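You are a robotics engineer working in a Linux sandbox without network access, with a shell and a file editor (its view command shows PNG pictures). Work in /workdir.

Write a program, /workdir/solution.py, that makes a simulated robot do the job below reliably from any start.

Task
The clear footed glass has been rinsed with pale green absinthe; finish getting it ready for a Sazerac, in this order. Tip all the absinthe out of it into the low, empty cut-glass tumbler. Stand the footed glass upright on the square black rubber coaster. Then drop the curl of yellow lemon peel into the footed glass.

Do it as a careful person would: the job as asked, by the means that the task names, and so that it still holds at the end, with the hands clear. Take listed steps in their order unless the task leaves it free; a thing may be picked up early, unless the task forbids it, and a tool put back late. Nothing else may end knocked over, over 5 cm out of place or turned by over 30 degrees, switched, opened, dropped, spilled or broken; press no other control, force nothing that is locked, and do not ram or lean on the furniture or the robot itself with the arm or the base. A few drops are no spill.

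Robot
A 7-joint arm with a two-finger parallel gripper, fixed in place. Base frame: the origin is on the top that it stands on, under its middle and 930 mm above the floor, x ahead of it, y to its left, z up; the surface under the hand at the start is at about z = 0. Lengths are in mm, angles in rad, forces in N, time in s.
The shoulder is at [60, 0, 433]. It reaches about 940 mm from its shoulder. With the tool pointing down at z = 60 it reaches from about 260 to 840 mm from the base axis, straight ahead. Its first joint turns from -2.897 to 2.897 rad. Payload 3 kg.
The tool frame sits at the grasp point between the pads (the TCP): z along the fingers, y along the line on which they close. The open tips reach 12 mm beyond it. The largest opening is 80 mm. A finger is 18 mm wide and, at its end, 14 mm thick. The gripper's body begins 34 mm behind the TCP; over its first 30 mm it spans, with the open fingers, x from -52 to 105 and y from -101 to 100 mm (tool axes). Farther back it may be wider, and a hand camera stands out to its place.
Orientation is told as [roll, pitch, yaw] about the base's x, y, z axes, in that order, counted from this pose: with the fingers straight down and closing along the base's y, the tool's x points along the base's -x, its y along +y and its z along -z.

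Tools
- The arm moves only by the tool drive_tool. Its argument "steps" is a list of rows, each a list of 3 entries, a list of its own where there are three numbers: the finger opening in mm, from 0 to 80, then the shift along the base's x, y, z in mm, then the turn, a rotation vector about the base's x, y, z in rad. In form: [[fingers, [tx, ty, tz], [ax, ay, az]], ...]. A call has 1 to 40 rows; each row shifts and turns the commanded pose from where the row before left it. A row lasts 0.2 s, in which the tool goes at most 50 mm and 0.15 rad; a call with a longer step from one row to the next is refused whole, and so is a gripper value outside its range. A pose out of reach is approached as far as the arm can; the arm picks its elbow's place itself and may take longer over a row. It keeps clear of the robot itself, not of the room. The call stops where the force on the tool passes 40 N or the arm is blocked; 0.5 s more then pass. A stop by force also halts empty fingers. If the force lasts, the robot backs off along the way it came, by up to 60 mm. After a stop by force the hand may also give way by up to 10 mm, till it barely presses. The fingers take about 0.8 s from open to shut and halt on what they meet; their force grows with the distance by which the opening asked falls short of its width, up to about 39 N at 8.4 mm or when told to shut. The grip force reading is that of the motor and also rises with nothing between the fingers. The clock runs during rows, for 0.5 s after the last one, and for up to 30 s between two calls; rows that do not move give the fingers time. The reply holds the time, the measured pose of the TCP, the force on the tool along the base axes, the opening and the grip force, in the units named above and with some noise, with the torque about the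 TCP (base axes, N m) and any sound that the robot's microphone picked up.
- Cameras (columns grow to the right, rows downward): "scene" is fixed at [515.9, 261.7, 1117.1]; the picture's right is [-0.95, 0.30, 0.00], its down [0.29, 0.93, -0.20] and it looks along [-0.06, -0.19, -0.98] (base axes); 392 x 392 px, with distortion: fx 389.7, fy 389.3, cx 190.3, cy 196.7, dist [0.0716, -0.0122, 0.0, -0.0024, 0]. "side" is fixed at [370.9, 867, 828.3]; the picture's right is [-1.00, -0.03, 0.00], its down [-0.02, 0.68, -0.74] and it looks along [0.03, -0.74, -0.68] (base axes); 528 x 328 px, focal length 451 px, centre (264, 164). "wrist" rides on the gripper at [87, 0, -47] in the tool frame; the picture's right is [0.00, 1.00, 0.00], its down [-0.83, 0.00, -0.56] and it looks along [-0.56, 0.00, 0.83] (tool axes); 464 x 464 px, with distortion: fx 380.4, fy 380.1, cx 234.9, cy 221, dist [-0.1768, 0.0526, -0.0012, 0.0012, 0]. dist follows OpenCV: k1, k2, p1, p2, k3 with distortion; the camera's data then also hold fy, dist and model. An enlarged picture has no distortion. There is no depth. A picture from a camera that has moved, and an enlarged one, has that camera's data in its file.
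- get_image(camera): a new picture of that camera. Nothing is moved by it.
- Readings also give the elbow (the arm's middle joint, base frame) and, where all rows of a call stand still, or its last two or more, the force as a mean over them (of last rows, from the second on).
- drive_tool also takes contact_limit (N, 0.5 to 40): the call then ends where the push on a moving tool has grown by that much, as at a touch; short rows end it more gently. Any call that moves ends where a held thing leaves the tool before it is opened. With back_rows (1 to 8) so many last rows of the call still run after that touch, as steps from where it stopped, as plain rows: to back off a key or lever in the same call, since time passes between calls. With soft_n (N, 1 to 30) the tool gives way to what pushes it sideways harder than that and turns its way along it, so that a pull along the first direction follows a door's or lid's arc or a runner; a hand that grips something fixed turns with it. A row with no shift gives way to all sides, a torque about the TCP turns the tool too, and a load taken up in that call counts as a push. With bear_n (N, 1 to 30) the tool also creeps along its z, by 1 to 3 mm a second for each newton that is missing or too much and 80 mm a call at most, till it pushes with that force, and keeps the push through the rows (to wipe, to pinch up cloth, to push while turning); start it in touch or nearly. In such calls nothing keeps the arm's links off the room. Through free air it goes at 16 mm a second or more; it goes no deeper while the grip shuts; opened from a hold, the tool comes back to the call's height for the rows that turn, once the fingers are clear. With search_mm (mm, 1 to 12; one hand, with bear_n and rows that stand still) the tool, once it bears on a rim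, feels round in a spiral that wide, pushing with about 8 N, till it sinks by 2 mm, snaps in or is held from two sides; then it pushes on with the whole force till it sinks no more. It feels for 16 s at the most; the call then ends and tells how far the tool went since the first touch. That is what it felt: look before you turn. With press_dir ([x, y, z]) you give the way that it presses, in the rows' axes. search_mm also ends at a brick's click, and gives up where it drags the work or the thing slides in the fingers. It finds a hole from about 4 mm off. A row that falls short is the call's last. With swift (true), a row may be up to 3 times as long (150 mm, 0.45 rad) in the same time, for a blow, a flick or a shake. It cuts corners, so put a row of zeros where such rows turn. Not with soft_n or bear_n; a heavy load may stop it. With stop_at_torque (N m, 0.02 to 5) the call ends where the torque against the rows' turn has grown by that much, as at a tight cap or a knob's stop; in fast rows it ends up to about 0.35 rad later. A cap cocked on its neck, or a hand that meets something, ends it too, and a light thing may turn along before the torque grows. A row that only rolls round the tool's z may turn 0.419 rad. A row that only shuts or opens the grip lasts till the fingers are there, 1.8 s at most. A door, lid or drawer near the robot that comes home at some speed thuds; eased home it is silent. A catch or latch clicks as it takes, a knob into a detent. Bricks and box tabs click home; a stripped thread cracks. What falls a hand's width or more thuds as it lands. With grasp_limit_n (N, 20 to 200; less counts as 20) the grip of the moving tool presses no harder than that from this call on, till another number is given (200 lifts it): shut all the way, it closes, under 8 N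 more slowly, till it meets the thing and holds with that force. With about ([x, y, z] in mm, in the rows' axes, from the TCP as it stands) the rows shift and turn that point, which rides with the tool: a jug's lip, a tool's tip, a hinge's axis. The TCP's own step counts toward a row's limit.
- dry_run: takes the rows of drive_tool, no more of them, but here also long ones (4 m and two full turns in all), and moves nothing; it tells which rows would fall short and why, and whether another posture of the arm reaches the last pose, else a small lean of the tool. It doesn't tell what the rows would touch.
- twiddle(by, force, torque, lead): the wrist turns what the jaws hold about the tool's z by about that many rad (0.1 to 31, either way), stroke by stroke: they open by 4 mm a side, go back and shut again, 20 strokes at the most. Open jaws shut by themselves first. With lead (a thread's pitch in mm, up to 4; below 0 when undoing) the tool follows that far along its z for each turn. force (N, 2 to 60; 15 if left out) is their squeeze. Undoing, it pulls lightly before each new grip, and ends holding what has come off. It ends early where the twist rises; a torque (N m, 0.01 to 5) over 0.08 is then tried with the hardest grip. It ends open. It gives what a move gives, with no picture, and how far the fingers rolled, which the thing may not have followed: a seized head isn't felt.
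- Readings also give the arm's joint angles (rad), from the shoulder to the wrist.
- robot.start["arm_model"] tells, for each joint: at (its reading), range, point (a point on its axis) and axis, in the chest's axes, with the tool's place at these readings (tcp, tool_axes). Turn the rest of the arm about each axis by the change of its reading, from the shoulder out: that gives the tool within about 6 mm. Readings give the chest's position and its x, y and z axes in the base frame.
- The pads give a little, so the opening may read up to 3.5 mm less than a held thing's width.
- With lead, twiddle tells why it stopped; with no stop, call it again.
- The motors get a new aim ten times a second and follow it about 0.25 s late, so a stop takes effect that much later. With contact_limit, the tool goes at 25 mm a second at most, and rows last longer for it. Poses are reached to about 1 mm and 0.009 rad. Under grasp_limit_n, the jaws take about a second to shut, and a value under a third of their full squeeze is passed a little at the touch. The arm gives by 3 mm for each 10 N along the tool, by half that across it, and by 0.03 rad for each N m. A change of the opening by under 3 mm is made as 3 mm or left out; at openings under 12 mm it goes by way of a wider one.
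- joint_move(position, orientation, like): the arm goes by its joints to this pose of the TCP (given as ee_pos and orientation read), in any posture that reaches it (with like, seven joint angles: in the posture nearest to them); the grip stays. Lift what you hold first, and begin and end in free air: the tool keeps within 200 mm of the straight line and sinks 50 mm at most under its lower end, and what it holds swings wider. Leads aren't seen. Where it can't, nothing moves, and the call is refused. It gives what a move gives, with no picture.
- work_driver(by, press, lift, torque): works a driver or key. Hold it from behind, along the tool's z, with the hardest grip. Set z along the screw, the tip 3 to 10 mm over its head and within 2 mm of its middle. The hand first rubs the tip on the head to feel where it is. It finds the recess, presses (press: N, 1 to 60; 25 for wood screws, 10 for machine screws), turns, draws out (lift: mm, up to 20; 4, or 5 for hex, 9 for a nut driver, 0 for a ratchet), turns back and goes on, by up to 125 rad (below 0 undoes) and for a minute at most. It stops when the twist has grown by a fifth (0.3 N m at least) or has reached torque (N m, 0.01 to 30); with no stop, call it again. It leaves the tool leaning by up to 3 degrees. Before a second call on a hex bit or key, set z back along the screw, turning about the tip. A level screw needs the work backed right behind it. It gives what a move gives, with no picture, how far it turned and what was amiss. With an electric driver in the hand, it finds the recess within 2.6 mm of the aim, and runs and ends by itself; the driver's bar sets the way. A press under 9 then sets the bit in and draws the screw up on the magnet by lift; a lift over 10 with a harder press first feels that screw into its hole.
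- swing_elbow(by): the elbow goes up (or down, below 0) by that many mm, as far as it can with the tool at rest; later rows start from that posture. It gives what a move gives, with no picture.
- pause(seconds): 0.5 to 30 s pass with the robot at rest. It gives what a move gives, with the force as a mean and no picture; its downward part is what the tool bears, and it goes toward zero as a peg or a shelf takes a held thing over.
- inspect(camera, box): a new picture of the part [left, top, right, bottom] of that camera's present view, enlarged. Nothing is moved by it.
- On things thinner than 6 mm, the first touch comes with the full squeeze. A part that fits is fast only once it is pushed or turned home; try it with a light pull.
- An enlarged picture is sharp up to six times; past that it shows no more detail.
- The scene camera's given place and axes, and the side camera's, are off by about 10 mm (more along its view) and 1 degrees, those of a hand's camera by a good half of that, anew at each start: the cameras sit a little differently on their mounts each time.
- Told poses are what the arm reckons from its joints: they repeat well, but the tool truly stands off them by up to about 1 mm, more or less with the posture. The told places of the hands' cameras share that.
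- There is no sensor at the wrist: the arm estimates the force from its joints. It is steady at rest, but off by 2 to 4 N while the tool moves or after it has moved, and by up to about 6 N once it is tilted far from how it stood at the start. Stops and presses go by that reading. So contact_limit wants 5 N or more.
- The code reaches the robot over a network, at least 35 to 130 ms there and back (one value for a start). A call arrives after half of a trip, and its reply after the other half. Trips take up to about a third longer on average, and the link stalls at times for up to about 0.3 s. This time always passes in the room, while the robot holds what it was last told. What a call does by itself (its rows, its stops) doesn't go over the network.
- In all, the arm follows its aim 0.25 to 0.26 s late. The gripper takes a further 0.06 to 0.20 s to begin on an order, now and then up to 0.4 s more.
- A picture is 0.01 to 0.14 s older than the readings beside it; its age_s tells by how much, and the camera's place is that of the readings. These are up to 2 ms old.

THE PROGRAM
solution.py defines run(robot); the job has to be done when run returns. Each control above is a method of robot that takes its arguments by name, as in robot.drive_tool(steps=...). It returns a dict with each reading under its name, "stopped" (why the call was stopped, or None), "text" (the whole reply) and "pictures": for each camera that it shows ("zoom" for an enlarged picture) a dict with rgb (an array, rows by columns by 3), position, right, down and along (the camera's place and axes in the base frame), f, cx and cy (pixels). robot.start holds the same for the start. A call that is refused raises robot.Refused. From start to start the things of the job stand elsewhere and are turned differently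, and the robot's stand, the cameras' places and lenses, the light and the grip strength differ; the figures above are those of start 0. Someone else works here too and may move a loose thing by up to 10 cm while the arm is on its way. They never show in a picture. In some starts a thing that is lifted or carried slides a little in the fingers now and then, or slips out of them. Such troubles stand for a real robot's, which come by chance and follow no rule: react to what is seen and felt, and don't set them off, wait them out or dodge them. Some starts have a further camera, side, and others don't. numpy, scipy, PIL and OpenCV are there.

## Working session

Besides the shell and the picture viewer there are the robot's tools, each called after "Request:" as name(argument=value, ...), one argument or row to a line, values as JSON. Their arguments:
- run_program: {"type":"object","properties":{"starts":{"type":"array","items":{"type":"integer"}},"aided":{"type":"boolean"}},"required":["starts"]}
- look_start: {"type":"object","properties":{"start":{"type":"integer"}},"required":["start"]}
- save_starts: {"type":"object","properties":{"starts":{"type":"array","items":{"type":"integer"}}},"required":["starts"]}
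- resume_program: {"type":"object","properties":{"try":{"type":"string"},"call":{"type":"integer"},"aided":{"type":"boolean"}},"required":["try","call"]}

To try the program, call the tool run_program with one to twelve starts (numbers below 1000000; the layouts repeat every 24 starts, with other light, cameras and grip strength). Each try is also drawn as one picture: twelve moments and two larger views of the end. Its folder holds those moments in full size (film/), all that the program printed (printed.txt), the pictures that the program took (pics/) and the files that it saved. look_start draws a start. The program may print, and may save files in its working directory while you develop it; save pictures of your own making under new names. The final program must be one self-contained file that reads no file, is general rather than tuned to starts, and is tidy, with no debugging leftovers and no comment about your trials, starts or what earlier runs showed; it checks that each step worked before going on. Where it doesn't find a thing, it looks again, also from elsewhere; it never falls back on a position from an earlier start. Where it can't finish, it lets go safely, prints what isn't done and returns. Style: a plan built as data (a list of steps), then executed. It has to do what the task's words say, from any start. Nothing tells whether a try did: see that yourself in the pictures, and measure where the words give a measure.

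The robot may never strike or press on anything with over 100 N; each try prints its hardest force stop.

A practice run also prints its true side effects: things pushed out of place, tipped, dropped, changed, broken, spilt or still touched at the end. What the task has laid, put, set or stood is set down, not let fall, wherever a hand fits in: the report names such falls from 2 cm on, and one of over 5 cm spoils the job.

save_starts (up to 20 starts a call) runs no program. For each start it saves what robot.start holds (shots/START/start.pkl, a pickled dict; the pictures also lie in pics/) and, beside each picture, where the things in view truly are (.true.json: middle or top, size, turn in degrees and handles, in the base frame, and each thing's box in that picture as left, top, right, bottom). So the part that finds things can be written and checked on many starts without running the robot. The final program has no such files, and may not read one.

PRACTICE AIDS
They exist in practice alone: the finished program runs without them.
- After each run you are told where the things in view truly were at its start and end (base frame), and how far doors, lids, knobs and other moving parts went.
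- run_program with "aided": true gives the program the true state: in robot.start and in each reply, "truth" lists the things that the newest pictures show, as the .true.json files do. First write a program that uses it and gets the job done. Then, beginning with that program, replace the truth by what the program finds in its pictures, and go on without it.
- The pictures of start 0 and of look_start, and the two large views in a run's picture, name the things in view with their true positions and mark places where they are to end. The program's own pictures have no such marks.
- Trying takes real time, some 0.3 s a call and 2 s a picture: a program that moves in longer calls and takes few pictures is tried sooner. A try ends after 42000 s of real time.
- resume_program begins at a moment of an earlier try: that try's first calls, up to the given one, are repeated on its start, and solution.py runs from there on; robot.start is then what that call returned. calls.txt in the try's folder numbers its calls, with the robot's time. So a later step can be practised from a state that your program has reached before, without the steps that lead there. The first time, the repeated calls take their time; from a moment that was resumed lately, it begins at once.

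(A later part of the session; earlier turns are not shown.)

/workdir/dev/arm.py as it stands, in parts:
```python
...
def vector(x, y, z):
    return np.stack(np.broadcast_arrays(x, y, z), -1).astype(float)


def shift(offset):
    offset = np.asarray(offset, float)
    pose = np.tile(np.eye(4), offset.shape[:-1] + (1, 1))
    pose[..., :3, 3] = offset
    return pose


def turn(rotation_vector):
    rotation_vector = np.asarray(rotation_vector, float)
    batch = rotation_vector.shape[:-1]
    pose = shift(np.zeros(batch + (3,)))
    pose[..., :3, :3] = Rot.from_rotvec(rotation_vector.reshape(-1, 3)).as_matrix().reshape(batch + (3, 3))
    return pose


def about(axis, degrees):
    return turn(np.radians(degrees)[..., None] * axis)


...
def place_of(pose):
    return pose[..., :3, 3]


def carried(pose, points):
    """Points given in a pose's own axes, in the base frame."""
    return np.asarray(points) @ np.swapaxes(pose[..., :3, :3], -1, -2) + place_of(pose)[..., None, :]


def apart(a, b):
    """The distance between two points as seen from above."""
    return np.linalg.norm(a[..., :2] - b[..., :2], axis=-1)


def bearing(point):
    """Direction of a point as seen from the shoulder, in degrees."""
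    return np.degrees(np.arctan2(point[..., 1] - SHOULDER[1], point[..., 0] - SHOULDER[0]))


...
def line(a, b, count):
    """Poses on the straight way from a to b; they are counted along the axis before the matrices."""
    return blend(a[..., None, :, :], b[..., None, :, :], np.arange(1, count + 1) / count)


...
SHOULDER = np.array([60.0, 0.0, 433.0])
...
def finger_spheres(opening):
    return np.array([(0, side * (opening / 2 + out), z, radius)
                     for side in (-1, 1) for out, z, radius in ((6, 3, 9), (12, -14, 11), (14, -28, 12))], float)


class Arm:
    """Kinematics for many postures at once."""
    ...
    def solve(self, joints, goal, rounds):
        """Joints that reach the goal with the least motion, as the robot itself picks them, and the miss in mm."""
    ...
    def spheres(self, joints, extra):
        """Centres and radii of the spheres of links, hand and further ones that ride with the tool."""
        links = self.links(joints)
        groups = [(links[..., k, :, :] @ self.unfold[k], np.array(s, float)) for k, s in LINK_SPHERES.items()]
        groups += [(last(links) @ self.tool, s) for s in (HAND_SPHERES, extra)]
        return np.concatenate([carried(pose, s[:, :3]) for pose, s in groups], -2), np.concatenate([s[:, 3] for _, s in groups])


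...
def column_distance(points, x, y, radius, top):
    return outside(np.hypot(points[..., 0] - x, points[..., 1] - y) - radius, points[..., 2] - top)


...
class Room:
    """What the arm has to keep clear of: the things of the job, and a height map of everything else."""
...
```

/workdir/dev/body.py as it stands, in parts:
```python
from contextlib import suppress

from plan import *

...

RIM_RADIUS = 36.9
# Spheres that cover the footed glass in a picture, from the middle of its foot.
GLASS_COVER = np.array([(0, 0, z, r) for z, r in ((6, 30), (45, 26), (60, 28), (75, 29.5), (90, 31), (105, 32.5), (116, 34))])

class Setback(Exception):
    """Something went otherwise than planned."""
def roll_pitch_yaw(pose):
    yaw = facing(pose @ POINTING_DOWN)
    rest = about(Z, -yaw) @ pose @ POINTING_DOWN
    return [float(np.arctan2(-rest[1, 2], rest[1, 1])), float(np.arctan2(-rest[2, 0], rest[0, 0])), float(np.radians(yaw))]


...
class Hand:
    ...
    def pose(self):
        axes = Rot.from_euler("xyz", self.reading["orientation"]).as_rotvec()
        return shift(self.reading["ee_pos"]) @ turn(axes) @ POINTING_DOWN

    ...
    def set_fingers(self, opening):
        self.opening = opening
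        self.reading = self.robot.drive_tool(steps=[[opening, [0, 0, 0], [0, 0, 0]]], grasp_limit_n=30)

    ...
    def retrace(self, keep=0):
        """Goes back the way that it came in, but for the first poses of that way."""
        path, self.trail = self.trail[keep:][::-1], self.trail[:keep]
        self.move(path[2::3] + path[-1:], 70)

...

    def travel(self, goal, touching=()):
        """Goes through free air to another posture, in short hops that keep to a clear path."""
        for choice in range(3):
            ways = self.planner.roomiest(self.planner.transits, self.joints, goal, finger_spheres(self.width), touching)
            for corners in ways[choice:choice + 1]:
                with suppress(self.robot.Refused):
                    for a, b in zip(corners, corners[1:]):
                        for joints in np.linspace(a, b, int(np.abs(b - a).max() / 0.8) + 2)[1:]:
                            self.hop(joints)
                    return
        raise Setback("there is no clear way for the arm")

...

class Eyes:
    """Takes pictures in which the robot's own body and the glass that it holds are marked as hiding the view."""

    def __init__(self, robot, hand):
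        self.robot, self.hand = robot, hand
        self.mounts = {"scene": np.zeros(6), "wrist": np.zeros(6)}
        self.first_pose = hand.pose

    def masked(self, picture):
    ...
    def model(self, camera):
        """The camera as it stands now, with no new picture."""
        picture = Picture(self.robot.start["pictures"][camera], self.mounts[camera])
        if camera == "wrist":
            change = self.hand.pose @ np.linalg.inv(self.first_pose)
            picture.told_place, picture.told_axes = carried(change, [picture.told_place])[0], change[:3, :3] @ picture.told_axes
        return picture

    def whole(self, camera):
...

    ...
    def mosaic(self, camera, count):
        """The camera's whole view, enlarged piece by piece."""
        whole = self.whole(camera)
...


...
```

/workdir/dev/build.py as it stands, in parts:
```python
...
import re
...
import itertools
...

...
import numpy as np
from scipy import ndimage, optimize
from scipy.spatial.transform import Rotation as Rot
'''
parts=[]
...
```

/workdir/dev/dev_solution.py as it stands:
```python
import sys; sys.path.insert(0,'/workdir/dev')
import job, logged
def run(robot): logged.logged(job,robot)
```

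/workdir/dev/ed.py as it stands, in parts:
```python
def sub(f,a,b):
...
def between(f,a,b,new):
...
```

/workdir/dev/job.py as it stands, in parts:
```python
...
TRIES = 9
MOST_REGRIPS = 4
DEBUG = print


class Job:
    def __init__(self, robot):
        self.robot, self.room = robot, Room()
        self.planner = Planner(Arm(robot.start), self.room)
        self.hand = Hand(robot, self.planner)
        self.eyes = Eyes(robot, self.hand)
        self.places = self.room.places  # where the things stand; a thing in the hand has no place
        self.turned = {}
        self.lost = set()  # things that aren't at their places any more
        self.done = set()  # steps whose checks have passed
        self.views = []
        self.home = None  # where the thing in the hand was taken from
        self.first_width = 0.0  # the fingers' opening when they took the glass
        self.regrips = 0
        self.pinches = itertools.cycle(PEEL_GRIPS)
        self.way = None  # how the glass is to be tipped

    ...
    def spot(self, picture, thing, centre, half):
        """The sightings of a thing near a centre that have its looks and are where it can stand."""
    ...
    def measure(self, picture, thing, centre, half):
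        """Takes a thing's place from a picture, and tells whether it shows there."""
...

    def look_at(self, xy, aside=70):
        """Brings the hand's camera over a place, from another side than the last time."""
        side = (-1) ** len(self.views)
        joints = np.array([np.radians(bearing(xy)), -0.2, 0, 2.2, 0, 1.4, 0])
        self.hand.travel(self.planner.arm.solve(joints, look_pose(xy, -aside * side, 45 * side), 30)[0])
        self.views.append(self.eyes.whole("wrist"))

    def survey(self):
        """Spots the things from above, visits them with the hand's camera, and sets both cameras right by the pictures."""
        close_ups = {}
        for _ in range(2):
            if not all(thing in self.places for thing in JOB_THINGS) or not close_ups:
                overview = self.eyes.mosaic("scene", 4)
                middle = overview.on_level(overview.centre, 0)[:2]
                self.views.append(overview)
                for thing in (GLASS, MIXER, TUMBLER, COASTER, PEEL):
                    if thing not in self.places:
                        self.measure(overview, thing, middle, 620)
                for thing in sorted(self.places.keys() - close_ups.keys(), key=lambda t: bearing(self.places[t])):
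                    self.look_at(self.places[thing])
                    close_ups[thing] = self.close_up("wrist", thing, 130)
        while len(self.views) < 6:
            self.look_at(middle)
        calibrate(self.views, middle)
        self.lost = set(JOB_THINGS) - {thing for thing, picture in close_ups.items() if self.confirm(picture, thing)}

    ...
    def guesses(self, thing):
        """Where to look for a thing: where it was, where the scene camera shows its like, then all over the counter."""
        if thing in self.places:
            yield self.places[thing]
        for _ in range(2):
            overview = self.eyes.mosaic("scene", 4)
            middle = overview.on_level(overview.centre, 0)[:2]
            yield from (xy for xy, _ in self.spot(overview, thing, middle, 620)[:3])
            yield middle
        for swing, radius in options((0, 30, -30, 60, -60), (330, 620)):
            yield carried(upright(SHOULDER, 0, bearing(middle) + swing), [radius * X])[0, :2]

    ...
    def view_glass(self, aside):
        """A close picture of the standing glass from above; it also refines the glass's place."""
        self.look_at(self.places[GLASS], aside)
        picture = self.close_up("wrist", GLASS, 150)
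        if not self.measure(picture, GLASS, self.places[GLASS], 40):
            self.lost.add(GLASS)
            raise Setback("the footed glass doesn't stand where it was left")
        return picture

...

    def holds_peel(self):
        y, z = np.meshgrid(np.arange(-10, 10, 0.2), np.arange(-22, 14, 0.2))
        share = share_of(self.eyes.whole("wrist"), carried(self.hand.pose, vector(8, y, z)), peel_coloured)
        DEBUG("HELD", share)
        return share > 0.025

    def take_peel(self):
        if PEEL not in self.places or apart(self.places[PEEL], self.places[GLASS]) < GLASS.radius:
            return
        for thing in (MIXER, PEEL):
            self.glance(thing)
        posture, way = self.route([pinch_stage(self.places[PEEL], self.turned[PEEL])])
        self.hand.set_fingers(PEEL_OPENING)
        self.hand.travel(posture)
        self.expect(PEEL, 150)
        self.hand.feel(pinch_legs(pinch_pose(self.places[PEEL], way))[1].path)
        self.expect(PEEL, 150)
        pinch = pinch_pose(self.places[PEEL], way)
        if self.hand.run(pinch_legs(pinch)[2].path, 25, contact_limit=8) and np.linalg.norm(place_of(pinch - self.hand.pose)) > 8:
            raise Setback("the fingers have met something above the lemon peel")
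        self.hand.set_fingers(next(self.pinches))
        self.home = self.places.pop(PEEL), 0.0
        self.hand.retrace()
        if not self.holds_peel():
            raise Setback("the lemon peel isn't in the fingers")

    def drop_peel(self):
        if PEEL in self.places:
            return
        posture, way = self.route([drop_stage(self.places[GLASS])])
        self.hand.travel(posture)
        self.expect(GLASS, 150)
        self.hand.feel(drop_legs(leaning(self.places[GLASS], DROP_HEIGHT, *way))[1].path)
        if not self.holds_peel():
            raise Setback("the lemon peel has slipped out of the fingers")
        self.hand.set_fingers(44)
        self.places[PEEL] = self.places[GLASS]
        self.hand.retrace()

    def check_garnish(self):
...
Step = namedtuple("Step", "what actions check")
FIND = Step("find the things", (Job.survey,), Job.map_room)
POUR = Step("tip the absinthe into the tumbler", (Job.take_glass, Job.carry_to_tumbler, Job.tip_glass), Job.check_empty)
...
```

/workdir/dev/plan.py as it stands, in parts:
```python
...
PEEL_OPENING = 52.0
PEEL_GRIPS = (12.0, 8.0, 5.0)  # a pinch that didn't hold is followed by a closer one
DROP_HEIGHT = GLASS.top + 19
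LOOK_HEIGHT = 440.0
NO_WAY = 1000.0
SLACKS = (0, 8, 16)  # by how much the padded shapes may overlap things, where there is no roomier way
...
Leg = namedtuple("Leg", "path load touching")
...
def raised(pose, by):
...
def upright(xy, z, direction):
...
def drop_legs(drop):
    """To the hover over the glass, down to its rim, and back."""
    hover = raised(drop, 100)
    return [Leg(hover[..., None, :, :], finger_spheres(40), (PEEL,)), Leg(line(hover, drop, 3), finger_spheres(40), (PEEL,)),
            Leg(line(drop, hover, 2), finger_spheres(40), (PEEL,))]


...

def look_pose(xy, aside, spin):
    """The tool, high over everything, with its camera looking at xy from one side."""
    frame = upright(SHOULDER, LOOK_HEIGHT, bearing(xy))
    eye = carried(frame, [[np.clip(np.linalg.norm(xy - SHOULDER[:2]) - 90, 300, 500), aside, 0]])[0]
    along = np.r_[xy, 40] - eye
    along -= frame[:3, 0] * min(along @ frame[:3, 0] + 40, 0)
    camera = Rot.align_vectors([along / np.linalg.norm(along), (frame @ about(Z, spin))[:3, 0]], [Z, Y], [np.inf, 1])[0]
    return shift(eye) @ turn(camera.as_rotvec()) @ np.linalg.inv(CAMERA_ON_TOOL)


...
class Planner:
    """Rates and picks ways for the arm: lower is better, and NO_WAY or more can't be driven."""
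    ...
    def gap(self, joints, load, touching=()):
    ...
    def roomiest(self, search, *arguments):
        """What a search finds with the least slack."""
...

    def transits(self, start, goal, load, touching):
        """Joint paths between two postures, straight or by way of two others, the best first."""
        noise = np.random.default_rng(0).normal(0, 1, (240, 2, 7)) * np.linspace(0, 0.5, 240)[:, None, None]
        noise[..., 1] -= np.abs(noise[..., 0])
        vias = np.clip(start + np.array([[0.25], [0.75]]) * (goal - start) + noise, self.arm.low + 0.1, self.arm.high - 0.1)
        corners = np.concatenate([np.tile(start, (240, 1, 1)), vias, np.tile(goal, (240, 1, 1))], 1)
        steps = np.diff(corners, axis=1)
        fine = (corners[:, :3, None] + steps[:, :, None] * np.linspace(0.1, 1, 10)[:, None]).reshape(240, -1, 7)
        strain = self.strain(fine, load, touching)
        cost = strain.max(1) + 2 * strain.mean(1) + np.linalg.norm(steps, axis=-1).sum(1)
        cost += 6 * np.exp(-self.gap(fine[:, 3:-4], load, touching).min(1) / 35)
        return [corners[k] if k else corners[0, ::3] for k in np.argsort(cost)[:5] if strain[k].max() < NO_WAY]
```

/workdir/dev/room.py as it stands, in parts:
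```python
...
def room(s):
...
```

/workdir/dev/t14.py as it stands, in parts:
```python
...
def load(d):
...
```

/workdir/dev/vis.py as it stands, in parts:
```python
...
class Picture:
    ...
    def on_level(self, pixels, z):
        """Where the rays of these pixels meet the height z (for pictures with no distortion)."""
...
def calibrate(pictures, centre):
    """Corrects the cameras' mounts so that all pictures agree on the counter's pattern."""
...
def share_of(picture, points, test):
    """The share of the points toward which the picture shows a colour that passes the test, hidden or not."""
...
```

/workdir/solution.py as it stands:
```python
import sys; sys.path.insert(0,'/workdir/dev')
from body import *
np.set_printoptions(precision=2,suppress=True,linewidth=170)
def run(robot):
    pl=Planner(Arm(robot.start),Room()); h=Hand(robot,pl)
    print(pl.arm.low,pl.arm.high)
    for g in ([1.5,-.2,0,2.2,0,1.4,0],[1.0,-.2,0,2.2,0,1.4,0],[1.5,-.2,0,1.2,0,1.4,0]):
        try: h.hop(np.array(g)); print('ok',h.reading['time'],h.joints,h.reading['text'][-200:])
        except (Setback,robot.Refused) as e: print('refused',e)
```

```bash
cd /workdir && cat > dev/t18.py <<'E'
"""How near look poses at clutter or at sweep points come to the counter's ends, for a limit on the distance from the overview's middle."""
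import sys,pickle,glob,json; sys.path.insert(0,'/workdir/dev')
from room import room
from body import *
arm=Arm(pickle.load(open('/workdir/shots/0/start.pkl','rb')))
mids={}
for f in sorted(glob.glob('/workdir/runs/0[12]*/pics/000_scene.json')):
    s=int(f.split('start')[1].split('/')[0]); d=json.load(open(f)); p=np.array(d['position']); a=np.array(d['along']); mids[s]=(p-a*p[2]/a[2])[:2]
R={s:room(s) for s in range(24)}
far=[max(apart(np.array(R[s%24][0][k]['centre']),m) for k in('footed glass','cut-glass tumbler','rubber coaster','lemon peel')) for s,m in mids.items()]
print(len(mids),'farthest true thing',np.percentile(far,[10,50,75,90,100]).round())
def reach(s,xy,limit):
    T,M,o,a=R[s%24]; m=mids[s]; d=xy-m; st=m+d*min(1,limit/max(np.linalg.norm(d),1)); P=[]
    for side in(-1,1):
        frame=upright(SHOULDER,LOOK_HEIGHT,bearing(st)); eye=carried(frame,[[np.clip(np.linalg.norm(st-SHOULDER[:2])-90,300,500),-70*side,0]])[0]
        along=np.r_[xy,40]-eye; along-=frame[:3,0]*min(along@frame[:3,0]+40,0)
        cam=Rot.align_vectors([along/np.linalg.norm(along),(frame@about(Z,45*side))[:3,0]],[Z,Y],[np.inf,1])[0]
        P.append(shift(eye)@turn(cam.as_rotvec())@np.linalg.inv(CAMERA_ON_TOOL))
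    j=arm.solve(np.tile([np.radians(bearing(st)),-.2,0,2.2,0,1.4,0],(2,1)),np.array(P),15)[0]
    c,r=arm.spheres(j,finger_spheres(80)); q=(c[...,:2]-o)@M.T
    return np.where(q[...,1]+r>60,q[...,0]-r,999).min(),np.where(q[...,1]+r>60,q[...,0]+r,-999).max()
for limit in(2000,330,280,230):
    A=[];B=[]
    for s in list(mids)[::2]:
        T,M,o,a=R[s%24]
        A+=[reach(s,xy,limit) for xy in np.array([(-242,249),(-169,317),(-90,339),(683,242),(800,250)])@M+o if apart(xy,SHOULDER)<950]
        B+=[reach(s,carried(upright(SHOULDER,0,bearing(mids[s])+sw),[r*X])[0,:2],limit) for sw in(-60,60) for r in(330,620)]
    A,B=np.array(A),np.array(B); print(limit,'clutter',np.percentile(A[:,0],[0,2,10]).round(),np.percentile(A[:,1],[90,98,100]).round(),'sweep',np.percentile(B[:,0],[0,2,10]).round(),np.percentile(B[:,1],[90,98,100]).round())
E
python3 dev/t18.py
```

```text
68 farthest true thing [254. 324. 348. 397. 480.]
2000 clutter [-367. -367. -355.] [798. 897. 941.] sweep [-286. -276. -227.] [668. 749. 879.]
330 clutter [-293. -251. -205.] [644. 759. 784.] sweep [-275. -248. -175.] [621. 744. 780.]
280 clutter [-262. -208. -167.] [628. 730. 736.] sweep [-247. -216. -155.] [577. 740. 778.]
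230 clutter [-204. -159. -126.] [598. 709. 728.] sweep [-200. -183. -114.] [544. 713. 800.]
```

Request:
save_starts(
  starts=[2404,2428,2452,2476,2500,2524,2548,2572,2596,2620,2644,2668,2692,2716,2740,2764],
)

```text
shots/2404: start.pkl, pics/000_scene.true.json, pics/000_wrist.true.json, pics/000_side.true.json
shots/2428: start.pkl, pics/000_scene.true.json, pics/000_wrist.true.json, pics/000_side.true.json
shots/2452: start.pkl, pics/000_scene.true.json, pics/000_wrist.true.json, pics/000_side.true.json
shots/2476: start.pkl, pics/000_scene.true.json, pics/000_wrist.true.json, pics/000_side.true.json
shots/2500: start.pkl, pics/000_scene.true.json, pics/000_wrist.true.json, pics/000_side.true.json
shots/2524: start.pkl, pics/000_scene.true.json, pics/000_wrist.true.json, pics/000_side.true.json
shots/2548: start.pkl, pics/000_scene.true.json, pics/000_wrist.true.json, pics/000_side.true.json
shots/2572: start.pkl, pics/000_scene.true.json, pics/000_wrist.true.json, pics/000_side.true.json
shots/2596: start.pkl, pics/000_scene.true.json, pics/000_wrist.true.json, pics/000_side.true.json
shots/2620: start.pkl, pics/000_scene.true.json, pics/000_wrist.true.json, pics/000_side.true.json
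shots/2644: start.pkl, pics/000_scene.true.json, pics/000_wrist.true.json, pics/000_side.true.json
shots/2668: start.pkl, pics/000_scene.true.json, pics/000_wrist.true.json, pics/000_side.true.json
shots/2692: start.pkl, pics/000_scene.true.json, pics/000_wrist.true.json, pics/000_side.true.json
shots/2716: start.pkl, pics/000_scene.true.json, pics/000_wrist.true.json, pics/000_side.true.json
shots/2740: start.pkl, pics/000_scene.true.json, pics/000_wrist.true.json, pics/000_side.true.json
shots/2764: start.pkl, pics/000_scene.true.json, pics/000_wrist.true.json, pics/000_side.true.json
```

```bash
cd /workdir; cat > dev/t19.py <<'E'
import sys,pickle,glob; sys.path.insert(0,'/workdir/dev')
from body import *
np.set_printoptions(precision=2,suppress=True,linewidth=170)
for f in sorted(glob.glob('/workdir/shots/*/start.pkl'),key=lambda f:int(f.split('/')[-2])):
    S=pickle.load(open(f,'rb')); pl=Planner(Arm(S),Room()); j=np.array(S['joint angles']); c,r=pl.arm.spheres(j,finger_spheres(80)); pole=column_distance(c,*STAND_COLUMNS[0])-r
    if pole.min()<100 or pl.gap(j,finger_spheres(80))<30: print(f.split('/')[-2],np.round(S['ee_pos']),j,'pole',int(pole.min()),pole.argmin(),'gap',int(pl.gap(j,finger_spheres(80))))
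E
python3 dev/t19.py
```

```text
3 [ -3. 410. 417.] [ 1.02 -0.49  0.66  2.5   0.34  1.06  1.45] pole 3 5 gap 6
4 [-82. 400. 450.] [ 1.6  -0.41  0.29  2.43  0.13  1.11  1.81] pole -11 6 gap -22
5 [ 397. -114.  441.] [-0.13 -0.62 -0.18  2.63 -0.11  1.13 -0.23] pole 76 1 gap 128
6 [382. -81. 431.] [ 0.11 -0.73 -0.33  2.7  -0.24  1.15 -0.04] pole 94 1 gap 120
11 [ 276. -302.  421.] [-0.94 -0.54 -0.01  2.63 -0.01  1.05 -0.94] pole 79 0 gap 109
12 [419.   5. 448.] [ 0.16 -0.61 -0.13  2.61 -0.08  1.15  0.09] pole 95 1 gap 135
2452 [ 67. 424. 458.] [ 1.15 -0.43  0.37  2.41  0.17  1.14  1.42] pole 64 5 gap 128
2476 [-201.  436.  406.] [ 0.61  0.99  1.81  2.16 -0.97  1.43 -3.48] pole 79 10 gap 94
2524 [-198.  396.  408.] [ 0.56  1.06  1.89  2.27 -0.99  1.47 -3.4 ] pole 47 10 gap 94
2596 [ 58. 369. 429.] [ 1.27 -0.58  0.28  2.62  0.17  1.09  1.43] pole 50 6 gap 100
2620 [ 26. 477. 437.] [ 0.99 -0.26  0.61  2.29  0.17  1.08  1.51] pole 63 5 gap 125
2644 [-173.  373.  465.] [ 1.1  -0.59  0.89  2.33  0.48  1.25  1.73] pole -19 5 gap -38
2668 [-36. 447. 421.] [ 0.96 -0.36  0.77  2.37  0.29  1.05  1.55] pole 2 5 gap 5
2692 [-218.  326.  388.] [ 1.22 -0.57  1.    2.49  0.55  1.06  1.85] pole -3 11 gap -7
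2740 [-104.  474.  434.] [ 0.98 -0.22  0.89  2.22  0.19  1.07  1.75] pole 0 5 gap 0
2764 [-262.  374.  360.] [ 0.74  0.95  1.74  2.27 -0.99  1.29 -3.31] pole 26 8 gap 48
```

```bash
cd /workdir; cat dev/ed.py; cp dev/plan.py dev/plan_v3.bak; cp dev/job.py dev/job_v3.bak; cp dev/body.py dev/body_v3.bak; grep -c "def detour" dev/plan.py
```

```text
def sub(f,a,b):
    s=open(f).read(); assert s.count(a)==1,(f,a,s.count(a)); open(f,'w').write(s.replace(a,b))
def between(f,a,b,new):
    s=open(f).read(); assert s.count(a)==1,(f,a,s.count(a)); i=s.index(a); j=s.index(b,i); open(f,'w').write(s[:i]+new+s[j:])
0
```

```bash
cd /workdir/dev && python3 - <<'E'
from ed import *
open('plan.py','a').write('''
    def detour(self, start, goal, load, touching, seed):
        """A joint path through a net of postures scattered round the straight way, for an arm that is caught behind its stand's pole."""
        self.slack = max(SLACKS[-1], 2 - self.gap(start, load, touching))
        random = np.random.default_rng(seed)
        nodes = start + random.random((3000, 1)) ** 2 * (goal - start) + random.random((3000, 1)) * random.normal(0, 0.6, (3000, 7))
        nodes = np.r_[[start, goal], nodes[self.strain(nodes, load, touching) < 25]]
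        sweeps = nodes * [3, 3, 3, 3, 1, 1, 1]
        b = spatial.KDTree(sweeps).query(sweeps, range(2, 14))[1].ravel()
        a = np.repeat(np.arange(len(nodes)), 12)
        strain = np.max([self.strain(between, load, touching) for between in np.linspace(nodes[a], nodes[b], 7)[1:-1]], 0)
        cost = (0.5 + np.linalg.norm(sweeps[a] - sweeps[b], axis=1)) * (5 + strain) * (strain < NO_WAY)
        net = sparse.csr_matrix((cost, (a, b)), (len(nodes), len(nodes)))
        net.eliminate_zeros()
        following = csgraph.dijkstra(net, directed=False, indices=1, return_predecessors=True)[1]
        path = [0]
        while following[path[-1]] >= 0:
            path.append(following[path[-1]])
        return nodes[path] if path[-1] == 1 else None
''')
sub('arm.py','from scipy import ndimage\n','from scipy import ndimage, sparse, spatial\nfrom scipy.sparse import csgraph\n')
sub('build.py','from scipy import ndimage, optimize\n','from scipy import ndimage, optimize, sparse, spatial\nfrom scipy.sparse import csgraph\n')
E
tail -c 300 plan_v3.bak | cat -A | tail -2 | cut -c1-200
cat > t20.py <<'E'
import sys,pickle,glob,time; sys.path.insert(0,'/workdir/dev')
from body import *
np.set_printoptions(precision=2,suppress=True,linewidth=170)
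for s in (72004,2644,2692,2476,2524,2764,4,2740):
    S=pickle.load(open(f'/workdir/shots/{s}/start.pkl','rb')) if s!=72004 else pickle.load(open('/workdir/runs/023_start72004/d.pkl','rb'))['calls'][0]
    pl=Planner(Arm(S),Room()); j=np.array(S['joint angles']); xy=np.array([200,731.])
    g=pl.arm.solve(np.array([np.radians(bearing(xy)),-0.2,0,2.2,0,1.4,0]),look_pose(xy,70,-45),30)[0]; F=finger_spheres(80)
    w=pl.roomiest(pl.transits,j,g,F,()); print(s,'transits',len(w),pl.slack)
    for seed in range(3):
        t=time.time(); p=pl.detour(j,g,F,(),seed)
        if p is None: print('   none',time.time()-t); continue
        f=np.concatenate([np.linspace(a,b,10) for a,b in zip(p,p[1:])]); c,r=pl.arm.spheres(f,F)
        print('   ',len(p),f'{time.time()-t:.1f}s','gap',pl.gap(f,F).min().round(),'lo',(c-r[:,None]).min((0,1)).round(),'hi',(c+r[:,None]).max((0,1)).round())
        if s==72004 and seed==0: print(np.c_[p,place_of(pl.arm.pose(p)).round()])
E
python3 t20.py
```

```text
        cost += 6 * np.exp(-self.gap(fine[:, 3:-4], load, touching).min(1) / 35)$
        return [corners[k] if k else corners[0, ::3] for k in np.argsort(cost)[:5] if strain[k].max() < NO_WAY]$
72004 transits 0 16
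    13 1.5s gap -24.0 lo [-582. -284.  361.] hi [ 252.  688. 1246.]
[[   1.17   -0.55    0.92    2.38    0.47    1.16    1.81 -197.    361.    435.  ]
 [   1.22   -0.56    0.94    2.34    0.63    1.36    1.86 -248.    297.    436.  ]
 [   1.35   -0.52    1.      2.29    0.68    1.18    1.88 -336.    275.    455.  ]
 [   1.71   -0.55    1.02    2.26    0.77    1.55    1.94 -372.     37.    449.  ]
 [   1.89   -0.5     1.05    2.      1.16    1.28    0.89 -506.   -106.    598.  ]
 [   1.97   -0.8     0.66    1.62    1.09    1.44    0.99 -407.   -154.    885.  ]
 [   1.94   -0.95    0.16    1.68    0.58    0.54    1.06 -112.     92.   1164.  ]
 [   1.64   -0.96    0.07    1.88    0.53    0.77    1.6   -45.    245.   1049.  ]
 [   1.48   -0.58    0.06    1.84    0.2     0.82    0.97   48.    462.    915.  ]
 [   1.49   -0.22    0.02    1.84    0.39    1.24    1.     28.    545.    664.  ]
 [   1.38   -0.04    0.11    1.95    0.49    0.91    0.91   57.    615.    544.  ]
 [   1.35   -0.03    0.06    2.13    0.44    0.83    0.64  113.    580.    453.  ]
 [   1.36    0.06   -0.01    2.15    0.4     0.84    0.49  143.    564.    386.  ]]
    11 1.5s gap -24.0 lo [-557. -338.  361.] hi [ 304.  685. 1209.]
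    13 1.5s gap -24.0 lo [-500. -331.  361.] hi [ 279.  683. 1285.]
2644 transits 0 16
    13 1.6s gap -38.0 lo [-452. -295.  361.] hi [ 252.  675. 1257.]
    12 1.4s gap -38.0 lo [-544. -353.  361.] hi [ 252.  690. 1207.]
    12 1.6s gap -38.0 lo [-480. -268.  361.] hi [ 283.  680. 1286.]
2692 transits 0 16
    13 1.3s gap -8.0 lo [-535. -292.  361.] hi [ 272.  651. 1222.]
    12 1.3s gap -8.0 lo [-522. -341.  361.] hi [ 305.  685. 1197.]
    13 1.5s gap -8.0 lo [-511. -324.  361.] hi [ 277.  684. 1266.]
2476 transits 5 0
    15 1.1s gap 31.0 lo [-392.  -48.  336.] hi [300. 647. 818.]
    15 1.2s gap 37.0 lo [-315.  -49.  337.] hi [336. 667. 823.]
    15 1.2s gap 61.0 lo [-328.  -48.  361.] hi [362. 819. 891.]
2524 transits 5 0
    15 1.1s gap 45.0 lo [-356.  -48.  345.] hi [316. 699. 819.]
    14 1.0s gap 13.0 lo [-325.  -48.  338.] hi [323. 719. 837.]
    14 1.0s gap 46.0 lo [-401.  -48.  346.] hi [362. 770. 837.]
2764 transits 5 0
    14 1.0s gap 49.0 lo [-418.  -78.  349.] hi [269. 696. 857.]
    12 0.9s gap 42.0 lo [-376. -104.  342.] hi [486. 676. 869.]
    13 1.0s gap 37.0 lo [-417.  -53.  337.] hi [268. 754. 858.]
4 transits 5 0
    11 1.7s gap -22.0 lo [-196. -153.  361.] hi [266. 655. 870.]
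    11 1.7s gap -22.0 lo [-196. -153.  361.] hi [251. 643. 844.]
    11 1.8s gap -22.0 lo [-196. -153.  349.] hi [320. 643. 844.]
2740 transits 5 0
    12 1.8s gap -1.0 lo [-220. -104.  361.] hi [333. 679. 854.]
    12 1.9s gap -1.0 lo [-220. -126.  361.] hi [273. 651. 864.]
    12 1.9s gap -1.0 lo [-220. -110.  361.] hi [368. 654. 870.]
```

```bash
cd /workdir/dev && python3 - <<'E'
from ed import *
s=open('plan.py').read(); i=s.index('    def detour(')
open('plan.py','w').write(s[:i]+'''    def detour(self, start, goal, load, seed):
        """The shortest joint path, if any, through a net of postures scattered round the straight way; it may begin in a tight spot."""
        self.slack = max(SLACKS[-1], 2 - self.gap(start, load))
        random = np.random.default_rng(seed)
        nodes = start + random.random((3000, 1)) ** 2 * (goal - start) + random.random((3000, 1)) * random.normal(0, 0.6, (3000, 7))
        nodes = np.r_[[start, goal], nodes[self.strain(nodes, load) < 25]]
        sweeps = nodes * [3, 3, 3, 3, 1, 1, 1]
        lengths, neighbours = spatial.KDTree(sweeps).query(sweeps, range(2, 14))
        a, b = np.repeat(np.arange(len(nodes)), 12), neighbours.ravel()
        strain = np.max([self.strain(between, load) for between in np.linspace(nodes[a], nodes[b], 7)[1:-1]], 0)
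        cost, clear = (0.5 + lengths.ravel()) * (5 + strain), strain < NO_WAY
        net = sparse.csr_matrix((cost[clear], (a[clear], b[clear])), (len(nodes), len(nodes)))
        following = csgraph.dijkstra(net, directed=False, indices=1, return_predecessors=True)[1]
        path = [0]
        while following[path[-1]] >= 0:
            path.append(following[path[-1]])
        return nodes[path]
''')
between('plan.py','def look_pose(','    eye = carried','''def look_pose(xy, heading, aside, spin):
    """The tool, high over everything in this direction from the shoulder, with its camera looking at xy from one side."""
    frame = upright(SHOULDER, LOOK_HEIGHT, heading)
''')
between('body.py','    def travel(','class Eyes','''    def ways_to(self, goal):
        return self.planner.roomiest(self.planner.transits, self.joints, goal, finger_spheres(self.width))

    def travel(self, goal):
        """Goes through free air to another posture."""
        for choice in range(3):
            if any(self.hop_along(corners) for corners in self.ways_to(goal)[choice:choice + 1]):
                return
        raise Setback("there is no clear way for the arm")

    def hop_along(self, corners):
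        """Follows a joint path in short hops, which keep close to it; tells whether the robot made them all."""
        for a, b in zip(corners, corners[1:]):
            for joints in np.linspace(a, b, int(np.abs(b - a).max() / 0.8) + 2)[1:]:
                pose = self.planner.arm.pose(joints)
                try:
                    self.reading = self.robot.joint_move(position=place_of(pose).tolist(), orientation=roll_pitch_yaw(pose),
                                                         like=joints.tolist())
                except self.robot.Refused:
                    DEBUG("REFUSED", joints)
                    return False
                if self.reading["stopped"]:
                    self.planner.shunned.append(self.joints)
                    raise Setback(f"the arm was stopped ({self.reading['stopped']})")
        return True


''')
sub('body.py','RIM_RADIUS = 36.9\n','RIM_RADIUS = 36.9\nDEBUG = print\n')
sub('body.py','from contextlib import suppress\n\n','')
sub('job.py','from body import *','from contextlib import suppress\n\nfrom body import *')
sub('job.py','DEBUG = print\n','')
sub('plan.py','def transits(self, start, goal, load, touching):','def transits(self, start, goal, load):')
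sub('plan.py','strain = self.strain(fine, load, touching)','strain = self.strain(fine, load)')
sub('plan.py','self.gap(fine[:, 3:-4], load, touching)','self.gap(fine[:, 3:-4], load)')
between('job.py','    def look_at(','    def survey','''    def look_posture(self, xy, aside=70, leash=LEASH):
        """A posture with the hand's camera over a place, on another side of it than the last time."""
        side = (-1) ** len(self.views)
        heading = bearing(self.middle + (xy - self.middle) * leash / max(apart(xy, self.middle), leash))
        joints = np.array([np.radians(heading), -0.2, 0, 2.2, 0, 1.4, 0])
        return self.planner.arm.solve(joints, look_pose(xy, heading, -aside * side, 45 * side), 30)[0]

    def look_at(self, xy, **manner):
        self.hand.travel(self.look_posture(xy, **manner))
        self.views.append(self.eyes.whole("wrist"))

    def free_arm(self):
        """Brings the arm out from behind the pole of its stand, if it is there."""
        goal = self.look_posture(self.middle)
        for seed in range(12):
            if self.hand.ways_to(goal):
                return
            self.hand.hop_along(self.planner.detour(self.hand.joints, goal, finger_spheres(self.hand.width), seed))
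        raise Setback("the arm is caught behind the pole of its stand")

''')
sub('job.py','''                middle = overview.on_level(overview.centre, 0)[:2]
                self.views''','''                self.views''')
sub('job.py','self.measure(overview, thing, middle, 620)','self.measure(overview, thing, self.middle, 620)')
sub('job.py','''            self.look_at(middle)
        calibrate(self.views, middle)''','''            self.look_at(self.middle)
        calibrate(self.views, self.middle)''')
sub('job.py','''            overview = self.eyes.mosaic("scene", 4)
            middle = overview.on_level(overview.centre, 0)[:2]
            yield from (xy for xy, _ in self.spot(overview, thing, middle, 620)[:3])
            yield middle
''','''            yield from (xy for xy, _ in self.spot(self.eyes.mosaic("scene", 4), thing, self.middle, 620)[:3])
            yield self.middle
''')
sub('job.py','bearing(middle) + swing','bearing(self.middle) + swing')
sub('job.py','''        self.places = self.room.places''','''        scene = self.eyes.model("scene")
        self.middle = scene.on_level(scene.centre, 0)[:2]  # where the scene camera looks
        self.places = self.room.places''')
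sub('job.py','MOST_REGRIPS = 4\n','MOST_REGRIPS = 4\nLEASH = 300.0  # there may be walls, so a searching arm swings no further than this from the middle of the scene\n')
sub('job.py','self.look_at(self.places[GLASS], aside)','self.look_at(self.places[GLASS], aside=aside, leash=2 * LEASH)')
sub('job.py','(Job.survey,)','(Job.free_arm, Job.survey)')
# the peel
between('job.py','    def holds_peel(','    def take_peel','''    def holds_peel(self):
        """Whether the hand's camera shows some 18 square mm of peel between the fingers."""
        half = max(10, self.hand.width / 2)
        y, z = np.meshgrid(np.arange(-half, half, 0.2), np.arange(-22, 14, 0.2))
        area = share_of(self.eyes.whole("wrist"), carried(self.hand.pose, vector(8, y, z)), peel_coloured) * y.size * 0.2 ** 2
        DEBUG("HELD", area)
        return area > 18

''')
sub('job.py','''        self.hand.set_fingers(44)
        self.places[PEEL] = self.places[GLASS]
        self.hand.retrace()
''','''        self.hand.set_fingers(PEEL_OPENING)
        for opening in PEEL_STRIPS:
            if not self.holds_peel():
                break
            self.hand.set_fingers(opening)
            self.hand.set_fingers(PEEL_OPENING + 8)
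        self.hand.retrace()
        if self.holds_peel():
            self.hand.set_fingers(next(self.pinches))
            raise Setback("the lemon peel clings to a finger")
        self.places[PEEL] = self.places[GLASS]
''')
sub('plan.py','''DROP_HEIGHT =''','''PEEL_STRIPS = (20.0, 14.0, 24.0)  # a peel that clings to one finger comes off at a nudge from the other
DROP_HEIGHT =''')
sub('plan.py','''    hover = raised(drop, 100)
    return [Leg(hover[..., None, :, :], finger_spheres(40), (PEEL,)), Leg(line(hover, drop, 3), finger_spheres(40), (PEEL,)),
            Leg(line(drop, hover, 2), finger_spheres(40), (PEEL,))]''','''    hover, fingers = raised(drop, 100), finger_spheres(PEEL_OPENING)
    return [Leg(path, fingers, (PEEL,)) for path in (hover[..., None, :, :], line(hover, drop, 3), line(drop, hover, 2))]''')
E
grep -n "travel(\|\.hop(" *.py | grep -v final_ | cut -c1-140; cd .. ; cp dev/dev_solution.py solution.py; python3 -c "
import sys; sys.path.insert(0,'dev'); import job"
```

```text
body.py:118:    def travel(self, goal):
faults.py:25:        return travel(hand,*a,**k)
job.py:62:        self.hand.travel(self.look_posture(xy, **manner))
job.py:172:        self.hand.travel(posture)
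job.py:326:        self.hand.travel(posture)
job.py:343:        self.hand.travel(posture)
job.py:395:            self.hand.travel(posture)
```

Request:
run_program(
  starts=[72004,2644,2692,2476,240007,600010],
  aided=true,
)

```text
start 72004: the program ran to its end; ended at 69 s after 151 calls; force stops 0; side effects: none; picture: runs/028_start72004/film.png
truly, at the start (base frame, mm): footed glass middle [117.0, 736.0, 58.0], turned 112.0 degrees; cut-glass tumbler middle [-63.0, 274.0, 42.0], turned 52.0 degrees; rubber coaster middle [51.0, 564.0, 2.0], turned -68.0 degrees; lemon peel middle [200.0, 731.0, 13.0]
truly, at the end (base frame, mm): footed glass middle [117.0, 736.0, 58.0], turned 112.0 degrees; cut-glass tumbler middle [-63.0, 274.0, 42.0], turned 52.0 degrees; rubber coaster middle [51.0, 564.0, 2.0], turned -68.0 degrees; lemon peel middle [200.0, 731.0, 13.0]
 'find the things': the arm was stopped (the arm was blocked (upper arm on something outside); the commanded pose is now the measured one).
 'find the things': the arm was stopped (the arm was blocked (upper arm on something outside); the commanded pose is now the measured one).
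 'find the things': the arm was stopped (the arm was blocked (upper arm on something outside); the commanded pose is now the measured one).
 'find the things': the arm was stopped (the arm was blocked; the commanded pose is now the measured one).
 'find the things': the arm was stopped (the arm was blocked (upper arm on something outside); the commanded pose is now the measured one).
 'find the things': the arm was stopped (the arm was blocked (upper arm on something outside); the commanded pose is now the measured one).
 'find the things': the arm was stopped (the arm was blocked (upper arm on something outside); the commanded pose is now the measured one).
 'find the things': the arm was stopped (the arm was blocked (upper arm on something outside); the commanded pose is now the measured one).
 'find the things': the arm was stopped (the arm was blocked (upper arm on something outside); the commanded pose is now the measured one).
Not done: find the things; tip the absinthe into the tumbler; stand the footed glass on the coaster; drop the lemon peel into the footed glass

start 2644: the program ran to its end; ended at 295 s after 274 calls; force stops 0; side effects: none; picture: runs/028_start2644/film.png
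truly, at the start (base frame, mm): footed glass middle [117.0, 736.0, 58.0], turned 112.0 degrees; cut-glass tumbler middle [-63.0, 274.0, 42.0], turned 52.0 degrees; rubber coaster middle [51.0, 564.0, 2.0], turned -68.0 degrees; lemon peel middle [200.0, 731.0, 13.0]
truly, at the end (base frame, mm): footed glass middle [51.0, 563.0, 62.0], turned -177.0 degrees; cut-glass tumbler middle [-63.0, 274.0, 42.0], turned 52.0 degrees; rubber coaster middle [51.0, 564.0, 2.0], turned -68.0 degrees; lemon peel middle [56.0, 570.0, 53.0]; ice cube middle [357.0, 504.0, 91.0], turned -155.0 degrees; ice cube middle [376.0, 512.0, 105.0], turned -52.0 degrees; ice cube middle [386.0, 493.0, 90.0], turned -63.0 degrees; mixing glass middle [377.0, 513.0, 75.0], turned -90.0 degrees
truly, parts that move: gift box lid turns from 0 (shut) to 170 (open) degrees: -0 at the start, -0 to -0 on the way, -0 at the end; atomiser button slides from 0 (shut) to 4 (open) mm: -0 at the start, -0 to -0 on the way, -0 at the end
 'find the things': the arm was stopped (the arm was blocked (forearm on something outside); the commanded pose is now the measured one).
 'find the things': the arm was stopped (the arm was blocked; the commanded pose is now the measured one).
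 'find the things': the arm was stopped (the arm was blocked; the commanded pose is now the measured one).
 'find the things': the arm was stopped (the arm was blocked (forearm on something outside); the commanded pose is now the measured one).
 'find the things': the arm was stopped (the arm was blocked (forearm on something outside); the commanded pose is now the measured one).
 'find the things': the arm was stopped (the arm was blocked; the commanded pose is now the measured one).
 'find the things': there is no clear way for the arm.
 'tip the absinthe into the tumbler': the footed glass has slid in the fingers.

start 2692: the program ran to its end; ended at 66 s after 153 calls; force stops 0; side effects: none; picture: runs/028_start2692/film.png
truly, at the start (base frame, mm): footed glass middle [117.0, 736.0, 58.0], turned 112.0 degrees; cut-glass tumbler middle [-63.0, 274.0, 42.0], turned 52.0 degrees; rubber coaster middle [51.0, 564.0, 2.0], turned -68.0 degrees; lemon peel middle [200.0, 731.0, 13.0]
truly, at the end (base frame, mm): footed glass middle [117.0, 736.0, 58.0], turned 112.0 degrees; cut-glass tumbler middle [-63.0, 274.0, 42.0], turned 52.0 degrees; rubber coaster middle [51.0, 564.0, 2.0], turned -68.0 degrees; lemon peel middle [200.0, 731.0, 13.0]
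 'find the things': the arm was stopped (the arm was blocked (upper arm on something outside); the commanded pose is now the measured one).
 'find the things': the arm was stopped (the arm was blocked (upper arm on something outside); the commanded pose is now the measured one).
 'find the things': the arm was stopped (the arm was blocked (upper arm on something outside); the commanded pose is now the measured one).
 'find the things': the arm was stopped (the arm was blocked; the commanded pose is now the measured one).
 'find the things': the arm was stopped (the arm was blocked (upper arm on something outside); the commanded pose is now the measured one).
 'find the things': the arm was stopped (the arm was blocked (upper arm on something outside); the commanded pose is now the measured one).
 'find the things': the arm was stopped (the arm was blocked; the commanded pose is now the measured one).
 'find the things': the arm was stopped (the arm was blocked (upper arm on something outside); the commanded pose is now the measured one).
 'find the things': the arm was stopped (the arm was blocked (upper arm on something outside); the commanded pose is now the measured one).
Not done: find the things; tip the absinthe into the tumbler; stand the footed glass on the coaster; drop the lemon peel into the footed glass

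start 2476: the program ran to its end; ended at 206 s after 158 calls; force stops 0; side effects: none; picture: runs/028_start2476/film.png
truly, at the start (base frame, mm): footed glass middle [117.0, 736.0, 58.0], turned 112.0 degrees; cut-glass tumbler middle [-63.0, 274.0, 42.0], turned 52.0 degrees; rubber coaster middle [51.0, 564.0, 2.0], turned -68.0 degrees; lemon peel middle [200.0, 731.0, 13.0]
truly, at the end (base frame, mm): footed glass middle [50.0, 564.0, 62.0], turned -168.0 degrees; cut-glass tumbler middle [-63.0, 274.0, 42.0], turned 52.0 degrees; rubber coaster middle [51.0, 564.0, 2.0], turned -68.0 degrees; lemon peel middle [54.0, 572.0, 58.0]; ice cube middle [357.0, 504.0, 91.0], turned -155.0 degrees; ice cube middle [376.0, 512.0, 105.0], turned -52.0 degrees; ice cube middle [386.0, 493.0, 90.0], turned -63.0 degrees; mixing glass middle [377.0, 513.0, 75.0], turned -90.0 degrees
truly, parts that move: gift box lid turns from 0 (shut) to 170 (open) degrees: -0 at the start, -0 to -0 on the way, -0 at the end; atomiser button slides from 0 (shut) to 4 (open) mm: -0 at the start, -0 to -0 on the way, -0 at the end

start 240007: the program ran to its end; ended at 203 s after 153 calls; force stops 0; side effects: none; picture: runs/028_start240007/film.png
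truly, at the start (base frame, mm): footed glass middle [261.0, 309.0, 58.0], turned 22.0 degrees; cut-glass tumbler middle [638.0, 37.0, 42.0], turned 174.0 degrees; rubber coaster middle [425.0, 257.0, 2.0], turned -163.0 degrees; lemon peel middle [169.0, 200.0, 13.0]; ice cube middle [440.0, 411.0, 91.0], turned -65.0 degrees; ice cube middle [432.0, 430.0, 105.0], turned 38.0 degrees; ice cube middle [450.0, 440.0, 90.0], turned 27.0 degrees
truly, at the end (base frame, mm): footed glass middle [424.0, 256.0, 62.0], turned -131.0 degrees; cut-glass tumbler middle [638.0, 37.0, 42.0], turned 174.0 degrees; rubber coaster middle [425.0, 257.0, 2.0], turned -163.0 degrees; lemon peel middle [427.0, 260.0, 57.0]; ice cube middle [432.0, 430.0, 105.0], turned 38.0 degrees; ice cube middle [440.0, 411.0, 91.0], turned -65.0 degrees; ice cube middle [450.0, 440.0, 90.0], turned 27.0 degrees; mixing glass middle [431.0, 431.0, 75.0], turned 0.0 degrees
truly, parts that move: atomiser button slides from 0 (shut) to 4 (open) mm: -0 at the start, -0 to -0 on the way, -0 at the end; gift box lid turns from 0 (shut) to 170 (open) degrees: -0 at the start, -0 to -0 on the way, -0 at the end

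start 600010: the program ran to its end; ended at 170 s after 122 calls; force stops 0; side effects: none; picture: runs/028_start600010/film.png
truly, at the start (base frame, mm): footed glass middle [260.0, -372.0, 58.0], turned -50.0 degrees; cut-glass tumbler middle [449.0, -186.0, 42.0], turned 141.0 degrees; rubber coaster middle [324.0, -211.0, 2.0], turned -158.0 degrees; lemon peel middle [191.0, 22.0, 13.0]
truly, at the end (base frame, mm): footed glass middle [321.0, -213.0, 62.0], turned -13.0 degrees; cut-glass tumbler middle [449.0, -186.0, 42.0], turned 141.0 degrees; rubber coaster middle [324.0, -211.0, 2.0], turned -158.0 degrees; lemon peel middle [321.0, -217.0, 58.0]; ice cube middle [448.0, -41.0, 91.0], turned -110.0 degrees; ice cube middle [456.0, -22.0, 105.0], turned -7.0 degrees; ice cube middle [476.0, -28.0, 90.0], turned -18.0 degrees; mixing glass middle [456.0, -20.0, 75.0], turned -45.0 degrees
truly, parts that move: atomiser button slides from 0 (shut) to 4 (open) mm: -0 at the start, -0 to -0 on the way, -0 at the end; top left bar cupboard drawer slides from 0 (shut) to 455 (open) mm: 0 at the start, 0 to 0 on the way, 0 at the end; gift box lid turns from 0 (shut) to 170 (open) degrees: -0 at the start, -0 to -0 on the way, -0 at the end; second left bar cupboard drawer slides from 0 (shut) to 455 (open) mm: 0 at the start, 0 to 0 on the way, 0 at the end
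```

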